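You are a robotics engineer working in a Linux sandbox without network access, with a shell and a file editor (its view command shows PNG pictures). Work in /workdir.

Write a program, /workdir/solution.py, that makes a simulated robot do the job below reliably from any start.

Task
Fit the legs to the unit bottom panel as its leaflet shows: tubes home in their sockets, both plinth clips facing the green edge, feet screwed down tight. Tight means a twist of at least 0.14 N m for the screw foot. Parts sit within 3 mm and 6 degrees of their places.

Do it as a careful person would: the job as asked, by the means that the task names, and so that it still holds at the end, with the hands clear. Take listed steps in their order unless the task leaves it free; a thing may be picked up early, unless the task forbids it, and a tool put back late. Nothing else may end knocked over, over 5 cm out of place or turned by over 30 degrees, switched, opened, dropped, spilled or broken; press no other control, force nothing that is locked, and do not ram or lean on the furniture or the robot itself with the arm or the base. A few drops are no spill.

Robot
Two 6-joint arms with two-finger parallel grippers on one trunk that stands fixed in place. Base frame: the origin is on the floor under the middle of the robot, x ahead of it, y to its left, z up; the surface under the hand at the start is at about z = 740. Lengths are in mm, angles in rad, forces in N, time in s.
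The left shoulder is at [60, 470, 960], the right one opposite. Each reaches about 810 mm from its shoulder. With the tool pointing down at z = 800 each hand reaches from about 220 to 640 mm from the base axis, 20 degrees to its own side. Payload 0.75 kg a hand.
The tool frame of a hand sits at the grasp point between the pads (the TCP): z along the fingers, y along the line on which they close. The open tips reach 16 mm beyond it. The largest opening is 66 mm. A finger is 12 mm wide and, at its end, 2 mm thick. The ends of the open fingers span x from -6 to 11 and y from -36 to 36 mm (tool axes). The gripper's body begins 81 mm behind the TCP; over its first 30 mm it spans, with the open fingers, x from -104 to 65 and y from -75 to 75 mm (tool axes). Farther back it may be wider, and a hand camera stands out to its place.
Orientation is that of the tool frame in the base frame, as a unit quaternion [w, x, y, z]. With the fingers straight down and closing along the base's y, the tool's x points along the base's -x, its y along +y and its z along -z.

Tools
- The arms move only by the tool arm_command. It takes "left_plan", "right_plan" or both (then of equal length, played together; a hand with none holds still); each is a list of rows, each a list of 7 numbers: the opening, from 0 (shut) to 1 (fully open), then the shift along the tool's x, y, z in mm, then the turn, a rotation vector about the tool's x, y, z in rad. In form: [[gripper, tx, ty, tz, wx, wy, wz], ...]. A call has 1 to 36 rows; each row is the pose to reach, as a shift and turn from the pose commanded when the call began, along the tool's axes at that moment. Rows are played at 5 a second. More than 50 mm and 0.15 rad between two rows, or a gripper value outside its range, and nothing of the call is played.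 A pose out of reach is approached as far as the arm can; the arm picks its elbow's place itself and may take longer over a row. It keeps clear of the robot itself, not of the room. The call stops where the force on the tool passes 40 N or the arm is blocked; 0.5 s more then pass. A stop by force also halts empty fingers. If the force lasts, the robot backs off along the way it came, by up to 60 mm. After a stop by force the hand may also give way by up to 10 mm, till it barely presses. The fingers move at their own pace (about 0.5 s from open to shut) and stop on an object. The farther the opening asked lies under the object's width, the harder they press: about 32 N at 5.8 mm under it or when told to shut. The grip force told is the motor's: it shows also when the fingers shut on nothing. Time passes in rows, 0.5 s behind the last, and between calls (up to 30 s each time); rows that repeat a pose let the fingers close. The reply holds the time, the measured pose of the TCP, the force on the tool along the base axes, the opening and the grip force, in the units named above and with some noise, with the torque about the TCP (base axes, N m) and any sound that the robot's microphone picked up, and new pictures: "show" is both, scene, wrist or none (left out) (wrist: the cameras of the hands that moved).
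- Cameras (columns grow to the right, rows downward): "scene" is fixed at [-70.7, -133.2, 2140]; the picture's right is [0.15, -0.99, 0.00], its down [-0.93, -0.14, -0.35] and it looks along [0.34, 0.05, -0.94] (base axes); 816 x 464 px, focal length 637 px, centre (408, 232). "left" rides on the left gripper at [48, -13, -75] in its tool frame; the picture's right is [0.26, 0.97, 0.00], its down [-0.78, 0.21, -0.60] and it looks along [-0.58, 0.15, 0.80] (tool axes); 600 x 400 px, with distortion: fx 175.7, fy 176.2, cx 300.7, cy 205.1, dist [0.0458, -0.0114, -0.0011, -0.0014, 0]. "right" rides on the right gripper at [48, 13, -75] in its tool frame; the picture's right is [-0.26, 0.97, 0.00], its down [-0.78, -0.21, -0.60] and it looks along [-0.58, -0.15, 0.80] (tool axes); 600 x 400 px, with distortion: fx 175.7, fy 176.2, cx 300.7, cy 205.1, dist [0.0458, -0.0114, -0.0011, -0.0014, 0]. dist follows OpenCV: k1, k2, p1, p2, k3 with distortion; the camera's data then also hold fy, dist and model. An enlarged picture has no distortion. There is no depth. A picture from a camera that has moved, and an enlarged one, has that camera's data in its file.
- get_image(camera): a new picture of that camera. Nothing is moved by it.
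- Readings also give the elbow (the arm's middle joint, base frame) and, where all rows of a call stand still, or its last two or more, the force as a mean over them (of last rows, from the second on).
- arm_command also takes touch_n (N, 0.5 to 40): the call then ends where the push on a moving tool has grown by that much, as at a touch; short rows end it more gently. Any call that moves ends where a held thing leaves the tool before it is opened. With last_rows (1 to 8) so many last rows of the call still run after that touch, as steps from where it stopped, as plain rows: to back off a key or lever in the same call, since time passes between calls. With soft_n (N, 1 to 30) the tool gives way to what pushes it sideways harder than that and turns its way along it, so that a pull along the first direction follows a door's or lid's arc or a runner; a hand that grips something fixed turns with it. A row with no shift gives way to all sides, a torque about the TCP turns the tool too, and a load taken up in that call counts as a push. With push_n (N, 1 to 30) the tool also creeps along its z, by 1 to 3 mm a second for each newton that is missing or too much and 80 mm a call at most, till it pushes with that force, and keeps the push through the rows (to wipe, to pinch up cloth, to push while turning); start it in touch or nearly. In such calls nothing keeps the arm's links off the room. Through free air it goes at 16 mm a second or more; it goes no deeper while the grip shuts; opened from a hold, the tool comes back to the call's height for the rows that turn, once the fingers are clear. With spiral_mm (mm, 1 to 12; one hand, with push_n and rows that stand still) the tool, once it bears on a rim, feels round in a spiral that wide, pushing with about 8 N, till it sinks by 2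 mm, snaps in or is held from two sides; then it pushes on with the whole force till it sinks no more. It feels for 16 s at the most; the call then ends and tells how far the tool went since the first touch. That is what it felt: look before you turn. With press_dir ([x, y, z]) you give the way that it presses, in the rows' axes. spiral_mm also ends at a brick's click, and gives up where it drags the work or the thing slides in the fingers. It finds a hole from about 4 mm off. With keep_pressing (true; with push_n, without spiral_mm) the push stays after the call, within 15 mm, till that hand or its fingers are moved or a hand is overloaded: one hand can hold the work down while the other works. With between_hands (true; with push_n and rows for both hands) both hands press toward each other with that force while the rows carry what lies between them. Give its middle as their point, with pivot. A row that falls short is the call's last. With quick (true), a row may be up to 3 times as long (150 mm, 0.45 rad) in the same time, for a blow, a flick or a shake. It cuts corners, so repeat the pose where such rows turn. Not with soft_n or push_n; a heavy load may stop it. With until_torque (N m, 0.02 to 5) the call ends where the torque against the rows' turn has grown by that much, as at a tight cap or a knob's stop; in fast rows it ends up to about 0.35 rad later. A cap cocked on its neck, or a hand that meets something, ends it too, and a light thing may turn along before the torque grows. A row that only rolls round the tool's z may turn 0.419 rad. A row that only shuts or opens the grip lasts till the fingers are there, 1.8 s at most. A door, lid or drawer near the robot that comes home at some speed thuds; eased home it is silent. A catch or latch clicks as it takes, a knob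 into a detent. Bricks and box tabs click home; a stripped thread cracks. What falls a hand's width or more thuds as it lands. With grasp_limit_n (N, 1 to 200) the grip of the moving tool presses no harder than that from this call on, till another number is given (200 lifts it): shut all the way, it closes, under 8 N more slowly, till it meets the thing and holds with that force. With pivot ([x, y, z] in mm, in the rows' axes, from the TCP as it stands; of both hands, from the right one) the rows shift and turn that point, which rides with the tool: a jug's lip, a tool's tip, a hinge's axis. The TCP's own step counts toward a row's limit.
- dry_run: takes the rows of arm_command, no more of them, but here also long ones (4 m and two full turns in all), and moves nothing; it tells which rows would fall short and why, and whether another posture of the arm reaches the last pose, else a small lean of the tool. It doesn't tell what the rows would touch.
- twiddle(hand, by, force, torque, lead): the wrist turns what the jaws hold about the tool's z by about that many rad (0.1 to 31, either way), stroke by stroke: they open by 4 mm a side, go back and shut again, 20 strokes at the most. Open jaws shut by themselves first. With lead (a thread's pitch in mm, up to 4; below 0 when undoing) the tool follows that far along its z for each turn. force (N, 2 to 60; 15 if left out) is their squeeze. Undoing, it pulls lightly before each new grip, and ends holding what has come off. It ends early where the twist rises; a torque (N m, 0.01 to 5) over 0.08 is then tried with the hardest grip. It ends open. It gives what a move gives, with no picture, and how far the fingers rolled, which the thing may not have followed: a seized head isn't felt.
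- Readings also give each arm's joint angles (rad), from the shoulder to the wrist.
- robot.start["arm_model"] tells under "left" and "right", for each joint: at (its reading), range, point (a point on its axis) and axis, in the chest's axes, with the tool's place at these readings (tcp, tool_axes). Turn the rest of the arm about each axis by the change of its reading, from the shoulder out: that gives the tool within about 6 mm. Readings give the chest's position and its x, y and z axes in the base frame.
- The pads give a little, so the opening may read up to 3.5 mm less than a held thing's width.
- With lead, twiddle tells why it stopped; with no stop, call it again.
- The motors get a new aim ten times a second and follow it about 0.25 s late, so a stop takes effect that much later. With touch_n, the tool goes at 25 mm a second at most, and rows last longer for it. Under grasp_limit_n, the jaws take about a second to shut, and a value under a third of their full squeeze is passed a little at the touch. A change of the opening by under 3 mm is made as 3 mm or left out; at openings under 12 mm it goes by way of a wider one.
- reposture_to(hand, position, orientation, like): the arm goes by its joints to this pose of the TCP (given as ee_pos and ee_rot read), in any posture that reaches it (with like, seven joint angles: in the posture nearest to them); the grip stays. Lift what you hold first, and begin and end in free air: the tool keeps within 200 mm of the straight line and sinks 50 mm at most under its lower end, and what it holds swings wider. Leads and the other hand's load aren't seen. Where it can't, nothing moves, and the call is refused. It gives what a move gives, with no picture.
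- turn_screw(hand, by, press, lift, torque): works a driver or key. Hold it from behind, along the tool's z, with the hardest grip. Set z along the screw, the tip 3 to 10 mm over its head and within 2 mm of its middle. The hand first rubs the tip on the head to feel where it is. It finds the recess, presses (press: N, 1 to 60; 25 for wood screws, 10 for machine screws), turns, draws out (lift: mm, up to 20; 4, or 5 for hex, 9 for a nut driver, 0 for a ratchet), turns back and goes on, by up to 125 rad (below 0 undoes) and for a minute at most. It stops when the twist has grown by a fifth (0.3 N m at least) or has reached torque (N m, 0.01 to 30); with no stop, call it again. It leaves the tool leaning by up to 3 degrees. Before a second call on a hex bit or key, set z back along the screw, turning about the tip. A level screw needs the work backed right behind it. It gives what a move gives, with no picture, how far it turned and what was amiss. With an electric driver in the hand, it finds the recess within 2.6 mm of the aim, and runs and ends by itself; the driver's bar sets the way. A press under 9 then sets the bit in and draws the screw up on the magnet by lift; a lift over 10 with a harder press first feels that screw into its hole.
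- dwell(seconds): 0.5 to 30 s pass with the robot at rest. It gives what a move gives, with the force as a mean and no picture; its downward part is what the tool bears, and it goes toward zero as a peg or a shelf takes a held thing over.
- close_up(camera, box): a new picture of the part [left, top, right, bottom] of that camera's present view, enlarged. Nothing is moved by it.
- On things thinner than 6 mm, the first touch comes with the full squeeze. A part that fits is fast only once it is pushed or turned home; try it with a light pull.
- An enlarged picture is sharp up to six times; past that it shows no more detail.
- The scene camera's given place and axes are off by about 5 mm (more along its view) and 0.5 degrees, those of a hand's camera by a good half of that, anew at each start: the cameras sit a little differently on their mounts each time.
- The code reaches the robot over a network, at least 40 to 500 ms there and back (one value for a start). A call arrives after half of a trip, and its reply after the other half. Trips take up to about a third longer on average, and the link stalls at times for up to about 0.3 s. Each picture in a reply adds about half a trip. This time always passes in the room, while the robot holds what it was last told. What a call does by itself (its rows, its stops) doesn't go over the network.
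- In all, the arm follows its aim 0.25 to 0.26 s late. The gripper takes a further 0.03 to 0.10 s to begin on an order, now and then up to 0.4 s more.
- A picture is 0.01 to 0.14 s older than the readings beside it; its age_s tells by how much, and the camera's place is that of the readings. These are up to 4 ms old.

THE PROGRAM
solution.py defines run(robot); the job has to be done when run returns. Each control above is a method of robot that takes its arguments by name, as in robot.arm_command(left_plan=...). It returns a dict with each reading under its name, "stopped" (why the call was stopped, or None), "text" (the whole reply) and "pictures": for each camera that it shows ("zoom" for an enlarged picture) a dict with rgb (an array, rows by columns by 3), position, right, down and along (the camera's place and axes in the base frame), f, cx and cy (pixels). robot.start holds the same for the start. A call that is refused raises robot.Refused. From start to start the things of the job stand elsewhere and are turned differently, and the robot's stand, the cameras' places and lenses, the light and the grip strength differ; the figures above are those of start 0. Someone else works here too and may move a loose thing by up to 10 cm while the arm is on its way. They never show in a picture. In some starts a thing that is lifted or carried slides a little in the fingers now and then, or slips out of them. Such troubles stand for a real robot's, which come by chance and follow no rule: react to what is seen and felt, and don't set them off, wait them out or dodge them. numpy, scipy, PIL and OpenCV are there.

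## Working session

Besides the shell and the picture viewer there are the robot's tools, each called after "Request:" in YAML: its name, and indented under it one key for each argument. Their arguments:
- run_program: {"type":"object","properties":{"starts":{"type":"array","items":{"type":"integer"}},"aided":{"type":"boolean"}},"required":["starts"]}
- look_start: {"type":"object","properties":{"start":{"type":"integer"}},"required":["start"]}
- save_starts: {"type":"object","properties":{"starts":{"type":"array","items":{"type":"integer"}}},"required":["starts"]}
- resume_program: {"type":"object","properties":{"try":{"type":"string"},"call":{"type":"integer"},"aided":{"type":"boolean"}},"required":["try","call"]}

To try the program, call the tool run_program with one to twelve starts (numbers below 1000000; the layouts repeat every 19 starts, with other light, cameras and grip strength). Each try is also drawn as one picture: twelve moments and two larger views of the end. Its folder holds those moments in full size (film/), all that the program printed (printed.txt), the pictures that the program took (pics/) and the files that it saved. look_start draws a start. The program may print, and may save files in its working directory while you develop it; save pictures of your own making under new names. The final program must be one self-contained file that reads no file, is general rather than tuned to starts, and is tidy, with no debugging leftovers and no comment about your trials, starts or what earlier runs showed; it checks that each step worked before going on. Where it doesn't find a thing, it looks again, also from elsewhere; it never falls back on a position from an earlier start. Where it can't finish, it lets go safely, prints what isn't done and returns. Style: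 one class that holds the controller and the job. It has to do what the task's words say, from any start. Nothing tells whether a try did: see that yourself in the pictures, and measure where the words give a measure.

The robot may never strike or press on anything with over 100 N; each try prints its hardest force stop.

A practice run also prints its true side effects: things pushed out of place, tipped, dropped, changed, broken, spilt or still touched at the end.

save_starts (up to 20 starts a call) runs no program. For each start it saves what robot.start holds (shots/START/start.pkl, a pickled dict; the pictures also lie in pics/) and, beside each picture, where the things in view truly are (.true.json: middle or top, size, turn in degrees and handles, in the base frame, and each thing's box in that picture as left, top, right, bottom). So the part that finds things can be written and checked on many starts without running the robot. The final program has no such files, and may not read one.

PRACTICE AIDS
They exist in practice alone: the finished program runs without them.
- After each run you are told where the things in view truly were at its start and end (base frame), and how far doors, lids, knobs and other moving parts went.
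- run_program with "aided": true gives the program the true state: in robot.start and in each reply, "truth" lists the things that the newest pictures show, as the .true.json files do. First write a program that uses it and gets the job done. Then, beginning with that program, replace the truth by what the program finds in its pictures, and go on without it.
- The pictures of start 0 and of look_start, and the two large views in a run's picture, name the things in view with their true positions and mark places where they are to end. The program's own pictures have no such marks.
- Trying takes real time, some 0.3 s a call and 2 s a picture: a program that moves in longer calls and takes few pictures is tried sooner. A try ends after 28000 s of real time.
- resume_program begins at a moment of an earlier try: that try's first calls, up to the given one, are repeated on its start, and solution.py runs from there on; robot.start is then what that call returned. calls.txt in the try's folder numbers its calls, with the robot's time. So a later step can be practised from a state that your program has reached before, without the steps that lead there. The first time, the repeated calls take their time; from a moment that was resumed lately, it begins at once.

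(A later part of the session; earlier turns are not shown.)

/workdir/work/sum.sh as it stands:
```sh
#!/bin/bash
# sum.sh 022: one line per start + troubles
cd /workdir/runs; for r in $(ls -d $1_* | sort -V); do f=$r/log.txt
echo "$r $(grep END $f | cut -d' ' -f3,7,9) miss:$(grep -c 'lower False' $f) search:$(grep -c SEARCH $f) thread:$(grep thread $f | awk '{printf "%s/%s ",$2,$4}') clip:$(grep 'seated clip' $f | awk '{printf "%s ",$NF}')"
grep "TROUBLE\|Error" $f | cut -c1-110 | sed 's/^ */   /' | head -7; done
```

Request:
run_program:
  starts: [19,20,21,24,26,28,31,32,33,36]
  aided: true

```text
start 19: the program ran to its end; ended at 698 s after 427 calls; force stops 1, the hardest at 45 N; side effects: none; picture: runs/029_start19/film.png
truly, at the start (base frame, mm): unit bottom panel middle [425.0, -23.0, 773.0], turned -90.0 degrees; leg tube middle [542.0, 307.0, 797.0], turned 64.0 degrees; leg tube middle [405.0, 202.0, 797.0], turned -90.0 degrees; leg tube middle [409.0, 335.0, 797.0], turned -166.0 degrees; leg tube middle [515.0, 364.0, 797.0], turned 95.0 degrees; plinth clip middle [330.0, 310.0, 765.0], turned -143.0 degrees; plinth clip middle [332.0, 218.0, 765.0], turned -155.0 degrees; screw foot middle [285.0, -290.0, 771.0], turned 4.0 degrees; screw foot middle [415.0, -410.0, 771.0], turned -111.0 degrees; screw foot middle [512.0, -260.0, 771.0], turned 7.0 degrees; screw foot middle [504.0, -403.0, 771.0], turned 79.0 degrees; unit legs kit board middle [415.0, -23.0, 758.0], turned -90.0 degrees; unit legs leaflet middle [682.0, 87.0, 873.0], turned -90.0 degrees
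truly, at the end (base frame, mm): unit bottom panel middle [425.0, -23.0, 773.0], turned -90.0 degrees; leg tube middle [501.0, 82.0, 823.0], turned 30.0 degrees; leg tube middle [351.0, 82.0, 823.0], turned 150.0 degrees; leg tube middle [351.0, -128.0, 823.0], turned 90.0 degrees; plinth clip middle [341.0, 82.0, 813.0], turned -88.0 degrees; plinth clip middle [342.0, -129.0, 813.0], turned -88.0 degrees; screw foot middle [351.0, -128.0, 879.0], turned 5.0 degrees; screw foot middle [501.0, 82.0, 879.0], turned -125.0 degrees; screw foot middle [351.0, 82.0, 879.0], turned -22.0 degrees; screw foot middle [501.0, -128.0, 879.0], turned -167.0 degrees; brown mailer right inner wall middle [403.0, 709.0, 741.0], turned to 0.0 degrees (shut 90.0, open 0.0); brown mailer right wall top middle [403.0, 742.0, 741.0], turned to 0.0 degrees (shut 90.0, open 0.0); wax tin middle [530.0, 635.0, 749.0], turned -90.0 degrees; brown mailer right front ear middle [317.0, 785.0, 741.0], turned to -0.0 degrees (shut 90.0, open 0.0); brown mailer right outer wall middle [403.0, 776.0, 741.0], turned to -0.0 degrees (shut 90.0, open 0.0); yellow carton middle [565.0, 715.0, 749.0], turned -84.0 degrees
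truly, parts that move: brown mailer right inner wall turns from 90 (shut) to 0 (open) degrees: 0 at the start, 0 to 0 on the way, 0 at the end; brown mailer right wall top turns from 90 (shut) to 0 (open) degrees: 0 at the start, 0 to 0 on the way, 0 at the end; brown mailer right front ear turns from 90 (shut) to 0 (open) degrees: -0 at the start, -0 to -0 on the way, -0 at the end; brown mailer right outer wall turns from 90 (shut) to 0 (open) degrees: -0 at the start, -0 to -0 on the way, -0 at the end; brown mailer right back ear turns from 90 (shut) to 0 (open) degrees: 0 at the start, 0 to 0 on the way, 0 at the end

start 20: the program ran to its end; ended at 1261 s after 465 calls; force stops 0; side effects: none; picture: runs/029_start20/film.png
truly, at the start (base frame, mm): unit bottom panel middle [404.0, 145.0, 773.0], turned -90.0 degrees; leg tube middle [305.0, 421.0, 797.0], turned -87.0 degrees; leg tube middle [521.0, 530.0, 797.0], turned -126.0 degrees; leg tube middle [250.0, 385.0, 797.0], turned -99.0 degrees; leg tube middle [608.0, 464.0, 757.0], turned -88.0 degrees; plinth clip middle [348.0, 544.0, 765.0], turned -74.0 degrees; plinth clip middle [425.0, 515.0, 765.0], turned -69.0 degrees; screw foot middle [293.0, -246.0, 771.0], turned 113.0 degrees; screw foot middle [441.0, -249.0, 771.0], turned -174.0 degrees; screw foot middle [261.0, -77.0, 771.0], turned 11.0 degrees; screw foot middle [525.0, -118.0, 771.0], turned -78.0 degrees; unit legs kit board middle [395.0, 145.0, 758.0], turned -90.0 degrees; unit legs leaflet middle [664.0, 178.0, 873.0], turned -92.0 degrees
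truly, at the end (base frame, mm): unit bottom panel middle [404.0, 145.0, 773.0], turned -90.0 degrees; leg tube middle [480.0, 249.0, 823.0], turned -90.0 degrees; leg tube middle [331.0, 40.0, 823.0], turned -150.0 degrees; leg tube middle [330.0, 249.0, 823.0], turned -90.0 degrees; leg tube middle [480.0, 40.0, 823.0], turned -90.0 degrees; plinth clip middle [320.0, 249.0, 813.0], turned -90.0 degrees; plinth clip middle [320.0, 39.0, 813.0], turned -90.0 degrees; screw foot middle [330.0, 250.0, 879.0], turned -169.0 degrees; screw foot middle [480.0, 40.0, 879.0], turned -70.0 degrees; screw foot middle [480.0, 249.0, 879.0], turned 10.0 degrees; screw foot middle [331.0, 40.0, 879.0], turned -78.0 degrees
truly, parts that move: brown mailer right inner wall turns from 90 (shut) to 0 (open) degrees: 0 at the start, 0 to 0 on the way, 0 at the end; brown mailer right wall top turns from 90 (shut) to 0 (open) degrees: 0 at the start, 0 to 0 on the way, 0 at the end; brown mailer right outer wall turns from 90 (shut) to 0 (open) degrees: -0 at the start, -0 to -0 on the way, -0 at the end; brown mailer right back ear turns from 90 (shut) to 0 (open) degrees: 0 at the start, 0 to 0 on the way, 0 at the end; brown mailer right lid wing turns from 90 (shut) to 0 (open) degrees: 0 at the start, 0 to 0 on the way, 0 at the end; brown mailer right front ear turns from 90 (shut) to 0 (open) degrees: -0 at the start, -0 to -0 on the way, -0 at the end

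start 21: the program ran to its end; ended at 1969 s after 623 calls; force stops 0; side effects: none; picture: runs/029_start21/film.png
truly, at the start (base frame, mm): unit bottom panel middle [423.0, 142.0, 773.0], turned -90.0 degrees; leg tube middle [357.0, 519.0, 797.0], turned -168.0 degrees; leg tube middle [402.0, 367.0, 797.0], turned -90.0 degrees; leg tube middle [539.0, 461.0, 797.0], turned -37.0 degrees; leg tube middle [487.0, 367.0, 797.0], turned -90.0 degrees; plinth clip middle [519.0, 537.0, 765.0], turned 42.0 degrees; plinth clip middle [324.0, 451.0, 765.0], turned -171.0 degrees; screw foot middle [389.0, -268.0, 771.0], turned 9.0 degrees; screw foot middle [309.0, -129.0, 772.0], turned -63.0 degrees; screw foot middle [507.0, -175.0, 771.0], turned 112.0 degrees; screw foot middle [310.0, -257.0, 771.0], turned 103.0 degrees; unit legs kit board middle [413.0, 142.0, 758.0], turned -90.0 degrees
truly, at the end (base frame, mm): unit bottom panel middle [423.0, 142.0, 773.0], turned -90.0 degrees; leg tube middle [348.0, 246.0, 823.0], turned 150.0 degrees; leg tube middle [498.0, 247.0, 823.0], turned -89.0 degrees; leg tube middle [499.0, 37.0, 823.0], turned -31.0 degrees; leg tube middle [350.0, 36.0, 823.0], turned -90.0 degrees; plinth clip middle [337.0, 246.0, 813.0], turned -89.0 degrees; plinth clip middle [339.0, 36.0, 813.0], turned -89.0 degrees; screw foot middle [348.0, 246.0, 879.0], turned -35.0 degrees; screw foot middle [498.0, 247.0, 879.0], turned -50.0 degrees; screw foot middle [350.0, 36.0, 879.0], turned 158.0 degrees; screw foot middle [499.0, 37.0, 879.0], turned 48.0 degrees
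truly, parts that move: brown mailer right outer wall turns from 90 (shut) to 0 (open) degrees: -0 at the start, -0 to -0 on the way, -0 at the end; brown mailer right front ear turns from 90 (shut) to 0 (open) degrees: -0 at the start, -0 to -0 on the way, -0 at the end; brown mailer right back ear turns from 90 (shut) to 0 (open) degrees: 0 at the start, 0 to 0 on the way, 0 at the end; brown mailer right inner wall turns from 90 (shut) to 0 (open) degrees: 0 at the start, 0 to 0 on the way, 0 at the end; brown mailer right wall top turns from 90 (shut) to 0 (open) degrees: 0 at the start, 0 to 0 on the way, 0 at the end; brown mailer right lid wing turns from 90 (shut) to 0 (open) degrees: 0 at the start, 0 to 0 on the way, 0 at the end

start 24: the program ran to its end; ended at 829 s after 455 calls; force stops 0; side effects: none; picture: runs/029_start24/film.png
truly, at the start (base frame, mm): unit bottom panel middle [354.0, 45.0, 773.0], turned -90.0 degrees; leg tube middle [228.0, 424.0, 797.0], turned -163.0 degrees; leg tube middle [586.0, 298.0, 757.0], turned -93.0 degrees; leg tube middle [291.0, 419.0, 797.0], turned 118.0 degrees; leg tube middle [420.0, 270.0, 797.0], turned -90.0 degrees; plinth clip middle [260.0, 313.0, 765.0], turned 8.0 degrees; plinth clip middle [399.0, 417.0, 765.0], turned -16.0 degrees; screw foot middle [482.0, -214.0, 771.0], turned -166.0 degrees; screw foot middle [250.0, -316.0, 772.0], turned -95.0 degrees; screw foot middle [285.0, -180.0, 773.0], turned 58.0 degrees; screw foot middle [399.0, -362.0, 771.0], turned -61.0 degrees; unit legs kit board middle [345.0, 45.0, 758.0], turned -90.0 degrees; unit legs leaflet middle [641.0, 58.0, 873.0], turned -88.0 degrees
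truly, at the end (base frame, mm): unit bottom panel middle [354.0, 45.0, 773.0], turned -90.0 degrees; leg tube middle [280.0, 149.0, 823.0], turned -150.0 degrees; leg tube middle [430.0, -60.0, 823.0], turned -31.0 degrees; leg tube middle [431.0, 150.0, 823.0], turned 150.0 degrees; leg tube middle [280.0, -60.0, 823.0], turned 150.0 degrees; plinth clip middle [270.0, -60.0, 813.0], turned -89.0 degrees; plinth clip middle [269.0, 150.0, 813.0], turned -91.0 degrees; screw foot middle [431.0, 150.0, 879.0], turned 164.0 degrees; screw foot middle [430.0, -60.0, 879.0], turned -33.0 degrees; screw foot middle [280.0, -60.0, 879.0], turned 58.0 degrees; screw foot middle [280.0, 149.0, 879.0], turned -55.0 degrees; wax tin middle [430.0, 685.0, 749.0], turned -90.0 degrees; brown mailer right inner wall middle [303.0, 759.0, 741.0], turned to 0.0 degrees (shut 90.0, open 0.0); yellow carton middle [465.0, 765.0, 749.0], turned -84.0 degrees; brown mailer right outer wall middle [303.0, 826.0, 741.0], turned to -0.0 degrees (shut 90.0, open 0.0); brown mailer right front ear middle [217.0, 835.0, 741.0], turned to -0.0 degrees (shut 90.0, open 0.0)
truly, parts that move: brown mailer right inner wall turns from 90 (shut) to 0 (open) degrees: 0 at the start, 0 to 0 on the way, 0 at the end; brown mailer right wall top turns from 90 (shut) to 0 (open) degrees: 0 at the start, 0 to 0 on the way, 0 at the end; brown mailer right outer wall turns from 90 (shut) to 0 (open) degrees: -0 at the start, -0 to -0 on the way, -0 at the end; brown mailer right front ear turns from 90 (shut) to 0 (open) degrees: -0 at the start, -0 to -0 on the way, -0 at the end; brown mailer right back ear turns from 90 (shut) to 0 (open) degrees: 0 at the start, 0 to 0 on the way, 0 at the end

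start 26: the program ran to its end; ended at 906 s after 491 calls; force stops 0; side effects: none; picture: runs/029_start26/film.png
truly, at the start (base frame, mm): unit bottom panel middle [492.0, 32.0, 773.0], turned -91.0 degrees; leg tube middle [544.0, 429.0, 797.0], turned 92.0 degrees; leg tube middle [714.0, 309.0, 757.0], turned 91.0 degrees; leg tube middle [714.0, 363.0, 757.0], turned 79.0 degrees; leg tube middle [563.0, 255.0, 797.0], turned -91.0 degrees; plinth clip middle [375.0, 437.0, 765.0], turned 37.0 degrees; plinth clip middle [356.0, 272.0, 765.0], turned 31.0 degrees; screw foot middle [610.0, -252.0, 771.0], turned -45.0 degrees; screw foot middle [384.0, -324.0, 772.0], turned -33.0 degrees; screw foot middle [517.0, -194.0, 773.0], turned -91.0 degrees; screw foot middle [536.0, -335.0, 771.0], turned -102.0 degrees; unit legs kit board middle [483.0, 32.0, 758.0], turned -91.0 degrees
truly, at the end (base frame, mm): unit bottom panel middle [492.0, 32.0, 773.0], turned -91.0 degrees; leg tube middle [420.0, 139.0, 823.0], turned 89.0 degrees; leg tube middle [415.0, -72.0, 823.0], turned 88.0 degrees; leg tube middle [565.0, -76.0, 823.0], turned 149.0 degrees; leg tube middle [570.0, 135.0, 823.0], turned -92.0 degrees; plinth clip middle [410.0, 139.0, 813.0], turned -90.0 degrees; plinth clip middle [405.0, -72.0, 813.0], turned -91.0 degrees; screw foot middle [565.0, -76.0, 879.0], turned -61.0 degrees; screw foot middle [570.0, 135.0, 879.0], turned -150.0 degrees; screw foot middle [415.0, -72.0, 879.0], turned -92.0 degrees; screw foot middle [420.0, 139.0, 879.0], turned 10.0 degrees
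truly, parts that move: brown mailer right inner wall turns from 90 (shut) to 0 (open) degrees: 0 at the start, 0 to 0 on the way, 0 at the end; brown mailer right wall top turns from 90 (shut) to 0 (open) degrees: 0 at the start, 0 to 0 on the way, 0 at the end; brown mailer right front ear turns from 90 (shut) to 0 (open) degrees: -0 at the start, -0 to -0 on the way, -0 at the end; brown mailer right outer wall turns from 90 (shut) to 0 (open) degrees: -0 at the start, -0 to -0 on the way, -0 at the end; brown mailer right lid wing turns from 90 (shut) to 0 (open) degrees: 0 at the start, 0 to 0 on the way, 0 at the end

start 28: the program ran to its end; ended at 2635 s after 843 calls; force stops 0; side effects: none; picture: runs/029_start28/film.png
truly, at the start (base frame, mm): unit bottom panel middle [490.0, 17.0, 773.0], turned -89.0 degrees; leg tube middle [363.0, 339.0, 797.0], turned -173.0 degrees; leg tube middle [587.0, 382.0, 797.0], turned -108.0 degrees; leg tube middle [450.0, 404.0, 797.0], turned -35.0 degrees; leg tube middle [699.0, 275.0, 757.0], turned -81.0 degrees; plinth clip middle [375.0, 425.0, 765.0], turned -9.0 degrees; plinth clip middle [342.0, 225.0, 765.0], turned 19.0 degrees; screw foot middle [378.0, -269.0, 771.0], turned 77.0 degrees; screw foot middle [610.0, -352.0, 771.0], turned 154.0 degrees; screw foot middle [490.0, -368.0, 771.0], turned 90.0 degrees; screw foot middle [572.0, -261.0, 772.0], turned -117.0 degrees; unit legs kit board middle [481.0, 17.0, 758.0], turned -89.0 degrees
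truly, at the end (base frame, mm): unit bottom panel middle [490.0, 17.0, 773.0], turned -89.0 degrees; leg tube middle [415.0, 121.0, 823.0], turned -149.0 degrees; leg tube middle [564.0, 124.0, 823.0], turned -88.0 degrees; leg tube middle [418.0, -90.0, 823.0], turned -29.0 degrees; leg tube middle [568.0, -86.0, 823.0], turned 31.0 degrees; plinth clip middle [404.0, 120.0, 813.0], turned -88.0 degrees; plinth clip middle [409.0, -90.0, 813.0], turned -88.0 degrees; screw foot middle [564.0, 124.0, 879.0], turned 20.0 degrees; screw foot middle [672.0, -306.0, 759.0], turned -114.0 degrees; screw foot middle [415.0, 121.0, 879.0], turned 69.0 degrees; screw foot middle [568.0, -86.0, 879.0], turned -86.0 degrees; brown mailer right inner wall middle [453.0, 759.0, 741.0], turned to 0.0 degrees (shut 90.0, open 0.0); brown mailer right wall top middle [453.0, 792.0, 741.0], turned to 0.0 degrees (shut 90.0, open 0.0); brown mailer right front ear middle [367.0, 835.0, 741.0], turned to -0.0 degrees (shut 90.0, open 0.0); wax tin middle [580.0, 685.0, 749.0], turned -90.0 degrees
truly, parts that move: brown mailer right inner wall turns from 90 (shut) to 0 (open) degrees: 0 at the start, 0 to 0 on the way, 0 at the end; brown mailer right wall top turns from 90 (shut) to 0 (open) degrees: 0 at the start, 0 to 0 on the way, 0 at the end; brown mailer right front ear turns from 90 (shut) to 0 (open) degrees: -0 at the start, -0 to -0 on the way, -0 at the end; brown mailer right back ear turns from 90 (shut) to 0 (open) degrees: 0 at the start, 0 to 0 on the way, 0 at the end; brown mailer right outer wall turns from 90 (shut) to 0 (open) degrees: -0 at the start, -0 to -0 on the way, -0 at the end
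Stopping: no foot can be taken
Not done: the foot at socket 2

start 31: the program ran to its end; ended at 2924 s after 767 calls; force stops 0; side effects: none; picture: runs/029_start31/film.png
truly, at the start (base frame, mm): unit bottom panel middle [404.0, -55.0, 773.0], turned -90.0 degrees; leg tube middle [531.0, 291.0, 797.0], turned 161.0 degrees; leg tube middle [286.0, 151.0, 797.0], turned 50.0 degrees; leg tube middle [616.0, 233.0, 757.0], turned -72.0 degrees; leg tube middle [301.0, 236.0, 797.0], turned -36.0 degrees; plinth clip middle [263.0, 340.0, 765.0], turned 123.0 degrees; plinth clip middle [451.0, 350.0, 765.0], turned -101.0 degrees; screw foot middle [335.0, -280.0, 773.0], turned -90.0 degrees; screw foot middle [349.0, -411.0, 772.0], turned 159.0 degrees; screw foot middle [435.0, -280.0, 773.0], turned -90.0 degrees; screw foot middle [534.0, -345.0, 771.0], turned 163.0 degrees; unit legs kit board middle [395.0, -55.0, 758.0], turned -90.0 degrees; unit legs leaflet middle [696.0, -2.0, 873.0], turned -87.0 degrees
truly, at the end (base frame, mm): unit bottom panel middle [404.0, -55.0, 773.0], turned -90.0 degrees; leg tube middle [480.0, -160.0, 823.0], turned 89.0 degrees; leg tube middle [330.0, -161.0, 823.0], turned 90.0 degrees; leg tube middle [330.0, 50.0, 823.0], turned -30.0 degrees; leg tube middle [480.0, 50.0, 823.0], turned -92.0 degrees; plinth clip middle [321.0, -161.0, 813.0], turned -90.0 degrees; plinth clip middle [448.0, -65.0, 792.0], turned 99.0 degrees; screw foot middle [335.0, -280.0, 773.0], turned -90.0 degrees; screw foot middle [349.0, -412.0, 772.0], turned 159.0 degrees; screw foot middle [435.0, -280.0, 773.0], turned -90.0 degrees; screw foot middle [534.0, -345.0, 771.0], turned 163.0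 degrees; brown mailer right inner wall middle [353.0, 659.0, 741.0], turned to 0.0 degrees (shut 90.0, open 0.0); wax tin middle [480.0, 585.0, 749.0], turned -90.0 degrees; brown mailer right wall top middle [353.0, 692.0, 741.0], turned to 0.0 degrees (shut 90.0, open 0.0); brown mailer right front ear middle [267.0, 735.0, 741.0], turned to -0.0 degrees (shut 90.0, open 0.0); yellow carton middle [515.0, 665.0, 749.0], turned -84.0 degrees
truly, parts that move: brown mailer right inner wall turns from 90 (shut) to 0 (open) degrees: 0 at the start, 0 to 0 on the way, 0 at the end; brown mailer right wall top turns from 90 (shut) to 0 (open) degrees: 0 at the start, 0 to 0 on the way, 0 at the end; brown mailer right front ear turns from 90 (shut) to 0 (open) degrees: -0 at the start, -0 to -0 on the way, -0 at the end; brown mailer right outer wall turns from 90 (shut) to 0 (open) degrees: -0 at the start, -0 to -0 on the way, -0 at the end; brown mailer right back ear turns from 90 (shut) to 0 (open) degrees: 0 at the start, 0 to 0 on the way, 0 at the end
Stopping: no clip can be taken
Not done: the clip at socket 1
Not done: the foot at socket 3
Not done: the foot at socket 1
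Not done: the foot at socket 4
Not done: the foot at socket 2

start 32: the program ran to its end; ended at 1100 s after 457 calls; force stops 0; side effects: none; picture: runs/029_start32/film.png
truly, at the start (base frame, mm): unit bottom panel middle [397.0, 113.0, 773.0], turned -91.0 degrees; leg tube middle [271.0, 507.0, 797.0], turned -65.0 degrees; leg tube middle [254.0, 344.0, 797.0], turned 34.0 degrees; leg tube middle [388.0, 494.0, 797.0], turned 89.0 degrees; leg tube middle [452.0, 480.0, 797.0], turned -2.0 degrees; plinth clip middle [582.0, 402.0, 765.0], turned 94.0 degrees; plinth clip middle [312.0, 427.0, 765.0], turned 149.0 degrees; screw foot middle [371.0, -278.0, 771.0], turned 163.0 degrees; screw foot middle [259.0, -260.0, 771.0], turned 20.0 degrees; screw foot middle [503.0, -139.0, 771.0], turned 65.0 degrees; screw foot middle [274.0, -144.0, 771.0], turned -45.0 degrees; unit legs kit board middle [387.0, 113.0, 758.0], turned -91.0 degrees; unit legs leaflet middle [679.0, 32.0, 873.0], turned -90.0 degrees
truly, at the end (base frame, mm): unit bottom panel middle [397.0, 113.0, 773.0], turned -91.0 degrees; leg tube middle [324.0, 219.0, 823.0], turned -91.0 degrees; leg tube middle [474.0, 217.0, 823.0], turned 89.0 degrees; leg tube middle [471.0, 7.0, 823.0], turned 89.0 degrees; leg tube middle [321.0, 9.0, 823.0], turned -31.0 degrees; plinth clip middle [311.0, 9.0, 813.0], turned -89.0 degrees; plinth clip middle [313.0, 220.0, 813.0], turned -91.0 degrees; screw foot middle [324.0, 219.0, 879.0], turned 69.0 degrees; screw foot middle [321.0, 9.0, 879.0], turned -86.0 degrees; screw foot middle [471.0, 7.0, 879.0], turned 124.0 degrees; screw foot middle [474.0, 217.0, 879.0], turned 127.0 degrees; brown mailer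 right inner wall middle [353.0, 809.0, 741.0], turned to 0.0 degrees (shut 90.0, open 0.0); brown mailer right wall top middle [353.0, 842.0, 741.0], turned to 0.0 degrees (shut 90.0, open 0.0)
truly, parts that move: brown mailer right inner wall turns from 90 (shut) to 0 (open) degrees: 0 at the start, 0 to 0 on the way, 0 at the end; brown mailer right wall top turns from 90 (shut) to 0 (open) degrees: 0 at the start, 0 to 0 on the way, 0 at the end; brown mailer right outer wall turns from 90 (shut) to 0 (open) degrees: -0 at the start, -0 to -0 on the way, -0 at the end; brown mailer right back ear turns from 90 (shut) to 0 (open) degrees: 0 at the start, 0 to 0 on the way, 0 at the end; brown mailer right front ear turns from 90 (shut) to 0 (open) degrees: -0 at the start, -0 to -0 on the way, -0 at the end; brown mailer right lid wing turns from 90 (shut) to 0 (open) degrees: 0 at the start, 0 to 0 on the way, 0 at the end

start 33: the program ran to its end; ended at 983 s after 466 calls; force stops 0; side effects: none; picture: runs/029_start33/film.png
truly, at the start (base frame, mm): unit bottom panel middle [371.0, 75.0, 773.0], turned 1.0 degrees; leg tube middle [358.0, 243.0, 797.0], turned 49.0 degrees; leg tube middle [508.0, 377.0, 797.0], turned 162.0 degrees; leg tube middle [375.0, 438.0, 797.0], turned -67.0 degrees; leg tube middle [294.0, 398.0, 797.0], turned 79.0 degrees; plinth clip middle [278.0, 316.0, 765.0], turned -128.0 degrees; plinth clip middle [277.0, 472.0, 765.0], turned 138.0 degrees; screw foot middle [502.0, -245.0, 771.0], turned -29.0 degrees; screw foot middle [419.0, -324.0, 771.0], turned 164.0 degrees; screw foot middle [281.0, -263.0, 772.0], turned 53.0 degrees; screw foot middle [488.0, -141.0, 771.0], turned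 -16.0 degrees; unit legs kit board middle [372.0, 85.0, 758.0], turned -88.0 degrees; unit legs leaflet middle [666.0, 189.0, 873.0], turned -89.0 degrees
truly, at the end (base frame, mm): unit bottom panel middle [371.0, 75.0, 773.0], turned 1.0 degrees; leg tube middle [477.0, 1.0, 823.0], turned 0.0 degrees; leg tube middle [475.0, 151.0, 823.0], turned -179.0 degrees; leg tube middle [267.0, -1.0, 823.0], turned -59.0 degrees; leg tube middle [265.0, 149.0, 823.0], turned 61.0 degrees; plinth clip middle [267.0, -11.0, 813.0], turned 0.0 degrees; plinth clip middle [477.0, -9.0, 813.0], turned 0.0 degrees; screw foot middle [475.0, 151.0, 879.0], turned 18.0 degrees; screw foot middle [265.0, 149.0, 879.0], turned -74.0 degrees; screw foot middle [267.0, -1.0, 879.0], turned 39.0 degrees; screw foot middle [477.0, 1.0, 879.0], turned 107.0 degrees; wax tin middle [480.0, 735.0, 749.0], turned -90.0 degrees
truly, parts that move: brown mailer right inner wall turns from 90 (shut) to 0 (open) degrees: 0 at the start, 0 to 0 on the way, 0 at the end; brown mailer right wall top turns from 90 (shut) to 0 (open) degrees: 0 at the start, 0 to 0 on the way, 0 at the end; brown mailer right outer wall turns from 90 (shut) to 0 (open) degrees: -0 at the start, -0 to -0 on the way, -0 at the end

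start 36: the program ran to its end; ended at 937 s after 500 calls; force stops 0; side effects: none; picture: runs/029_start36/film.png
truly, at the start (base frame, mm): unit bottom panel middle [495.0, 48.0, 773.0], turned -89.0 degrees; leg tube middle [620.0, 375.0, 797.0], turned 58.0 degrees; leg tube middle [336.0, 234.0, 797.0], turned -25.0 degrees; leg tube middle [547.0, 406.0, 797.0], turned -40.0 degrees; leg tube middle [411.0, 238.0, 797.0], turned 130.0 degrees; plinth clip middle [365.0, 314.0, 765.0], turned -44.0 degrees; plinth clip middle [358.0, 443.0, 765.0], turned 11.0 degrees; screw foot middle [376.0, -201.0, 771.0], turned -44.0 degrees; screw foot middle [568.0, -316.0, 771.0], turned 171.0 degrees; screw foot middle [584.0, -235.0, 771.0], turned -4.0 degrees; screw foot middle [397.0, -346.0, 771.0], turned 86.0 degrees; unit legs kit board middle [485.0, 48.0, 758.0], turned -89.0 degrees
truly, at the end (base frame, mm): unit bottom panel middle [495.0, 48.0, 773.0], turned -89.0 degrees; leg tube middle [569.0, 154.0, 823.0], turned 31.0 degrees; leg tube middle [419.0, 152.0, 823.0], turned -29.0 degrees; leg tube middle [422.0, -58.0, 823.0], turned -29.0 degrees; leg tube middle [572.0, -56.0, 823.0], turned 151.0 degrees; plinth clip middle [413.0, -59.0, 813.0], turned -88.0 degrees; plinth clip middle [409.0, 151.0, 813.0], turned -87.0 degrees; screw foot middle [572.0, -56.0, 879.0], turned 3.0 degrees; screw foot middle [419.0, 152.0, 879.0], turned 156.0 degrees; screw foot middle [422.0, -58.0, 879.0], turned 27.0 degrees; screw foot middle [569.0, 154.0, 879.0], turned -121.0 degrees; brown mailer right inner wall middle [453.0, 759.0, 741.0], turned to 0.0 degrees (shut 90.0, open 0.0)
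truly, parts that move: brown mailer right inner wall turns from 90 (shut) to 0 (open) degrees: 0 at the start, 0 to 0 on the way, 0 at the end; brown mailer right wall top turns from 90 (shut) to 0 (open) degrees: 0 at the start, 0 to 0 on the way, 0 at the end; brown mailer right front ear turns from 90 (shut) to 0 (open) degrees: -0 at the start, -0 to -0 on the way, -0 at the end; brown mailer right outer wall turns from 90 (shut) to 0 (open) degrees: -0 at the start, -0 to -0 on the way, -0 at the end; brown mailer right back ear turns from 90 (shut) to 0 (open) degrees: 0 at the start, 0 to 0 on the way, 0 at the end
```

```bash
cd /workdir && ls && wc -l src/*.py && cat work/build.sh work/final.sh
```

```text
__pycache__
pics
runs
shots
snap
solution.py
src
start0
work
   108 src/10_geometry.py
   164 src/20_shapes.py
   171 src/30_vision.py
   161 src/35_search.py
    66 src/40_arm.py
   170 src/45_plan.py
   253 src/50_control.py
    81 src/55_travel.py
    86 src/60_route.py
   217 src/65_find.py
   241 src/70_handle.py
    79 src/75_screw.py
   149 src/80_job.py
  1946 total
#!/bin/bash
cd /workdir; cat src/[0-8]*.py work/devtail.py "$@" > solution.py; python3 -m py_compile solution.py
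#!/bin/bash
cd /workdir; cat src/[0-8]*.py > solution.py; python3 -m py_compile solution.py
```

```bash
cd /workdir && work/sum.sh 029 | cut -c1-260 | head -120
```

```text
029_start19 427 698.5 165 miss:0 search:5 thread: clip:0.1 2.6 0.3 
   TROUBLE #96 dropped
   TROUBLE #157 stopped near a part: stopped in row 1 (left hand): the force on the tool passed its limit at 45 
   TROUBLE #172 dropped
   TROUBLE #213 dropped
   TROUBLE #329 dropped
   TROUBLE #374 dropped
029_start20 465 1260.9 670 miss:1 search:4 thread: clip:-0.4 0.8 
   TROUBLE #104 dropped
   TROUBLE #143 dropped
   TROUBLE #192 dropped
   TROUBLE #352 dropped
   TROUBLE #395 dropped
029_start21 623 1969.2 1870 miss:0 search:10 thread: clip:0.0 -0.7 
   TROUBLE #56 dropped
   TROUBLE #115 dropped
   TROUBLE #168 the fingers missed a clip
   TROUBLE #283 no clip can be taken
   TROUBLE #328 no clip can be taken
   TROUBLE #369 no clip can be taken
   TROUBLE #426 dropped
029_start24 455 829.0 210 miss:3 search:6 thread: clip:1.2 3.6 -0.2 
   TROUBLE #105 dropped
   TROUBLE #214 dropped
   TROUBLE #261 dropped
   TROUBLE #356 dropped
   TROUBLE #401 dropped
029_start26 491 906.0 259 miss:0 search:7 thread: clip:0.3 0.2 
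   TROUBLE #26 a tube lies the other way round
   TROUBLE #105 dropped
   TROUBLE #122 a tube lies the other way round
   TROUBLE #207 dropped
   TROUBLE #266 dropped
   TROUBLE #307 dropped
   TROUBLE #339 a foot is not where it was
029_start28 843 2634.5 1526 miss:0 search:15 thread: clip:0.5 0.0 
   TROUBLE #97 dropped
   TROUBLE #185 dropped
   TROUBLE #261 dropped
   TROUBLE #305 dropped
   TROUBLE #367 dropped
   TROUBLE #473 no foot can be taken
   TROUBLE #514 no foot can be taken
029_start31 767 2924.3 3809 miss:0 search:15 thread: clip:-0.1 
   TROUBLE #129 dropped
   TROUBLE #173 dropped
   TROUBLE #217 dropped
   TROUBLE #389 no clip can be taken
   TROUBLE #431 no clip can be taken
   TROUBLE #473 no clip can be taken
   TROUBLE #519 no clip can be taken
029_start32 457 1100.3 778 miss:1 search:5 thread: clip:0.5 -0.6 
   TROUBLE #109 dropped
   TROUBLE #161 dropped
   TROUBLE #244 dropped
   TROUBLE #310 dropped
   TROUBLE #376 dropped
029_start33 466 982.4 537 miss:3 search:6 thread: clip:-0.6 0.0 
   TROUBLE #96 the panel is not where it was
   TROUBLE #139 dropped
   TROUBLE #183 dropped
   TROUBLE #266 dropped
   TROUBLE #306 dropped
   TROUBLE #378 dropped
   TROUBLE #408 a foot is not where it was
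029_start36 500 936.8 271 miss:3 search:7 thread: clip:0.3 0.0 
   TROUBLE #76 dropped
   TROUBLE #168 dropped
   TROUBLE #218 dropped
   TROUBLE #271 dropped
   TROUBLE #325 a foot is not where it was
   TROUBLE #349 dropped
   TROUBLE #379 a foot is not where it was
```

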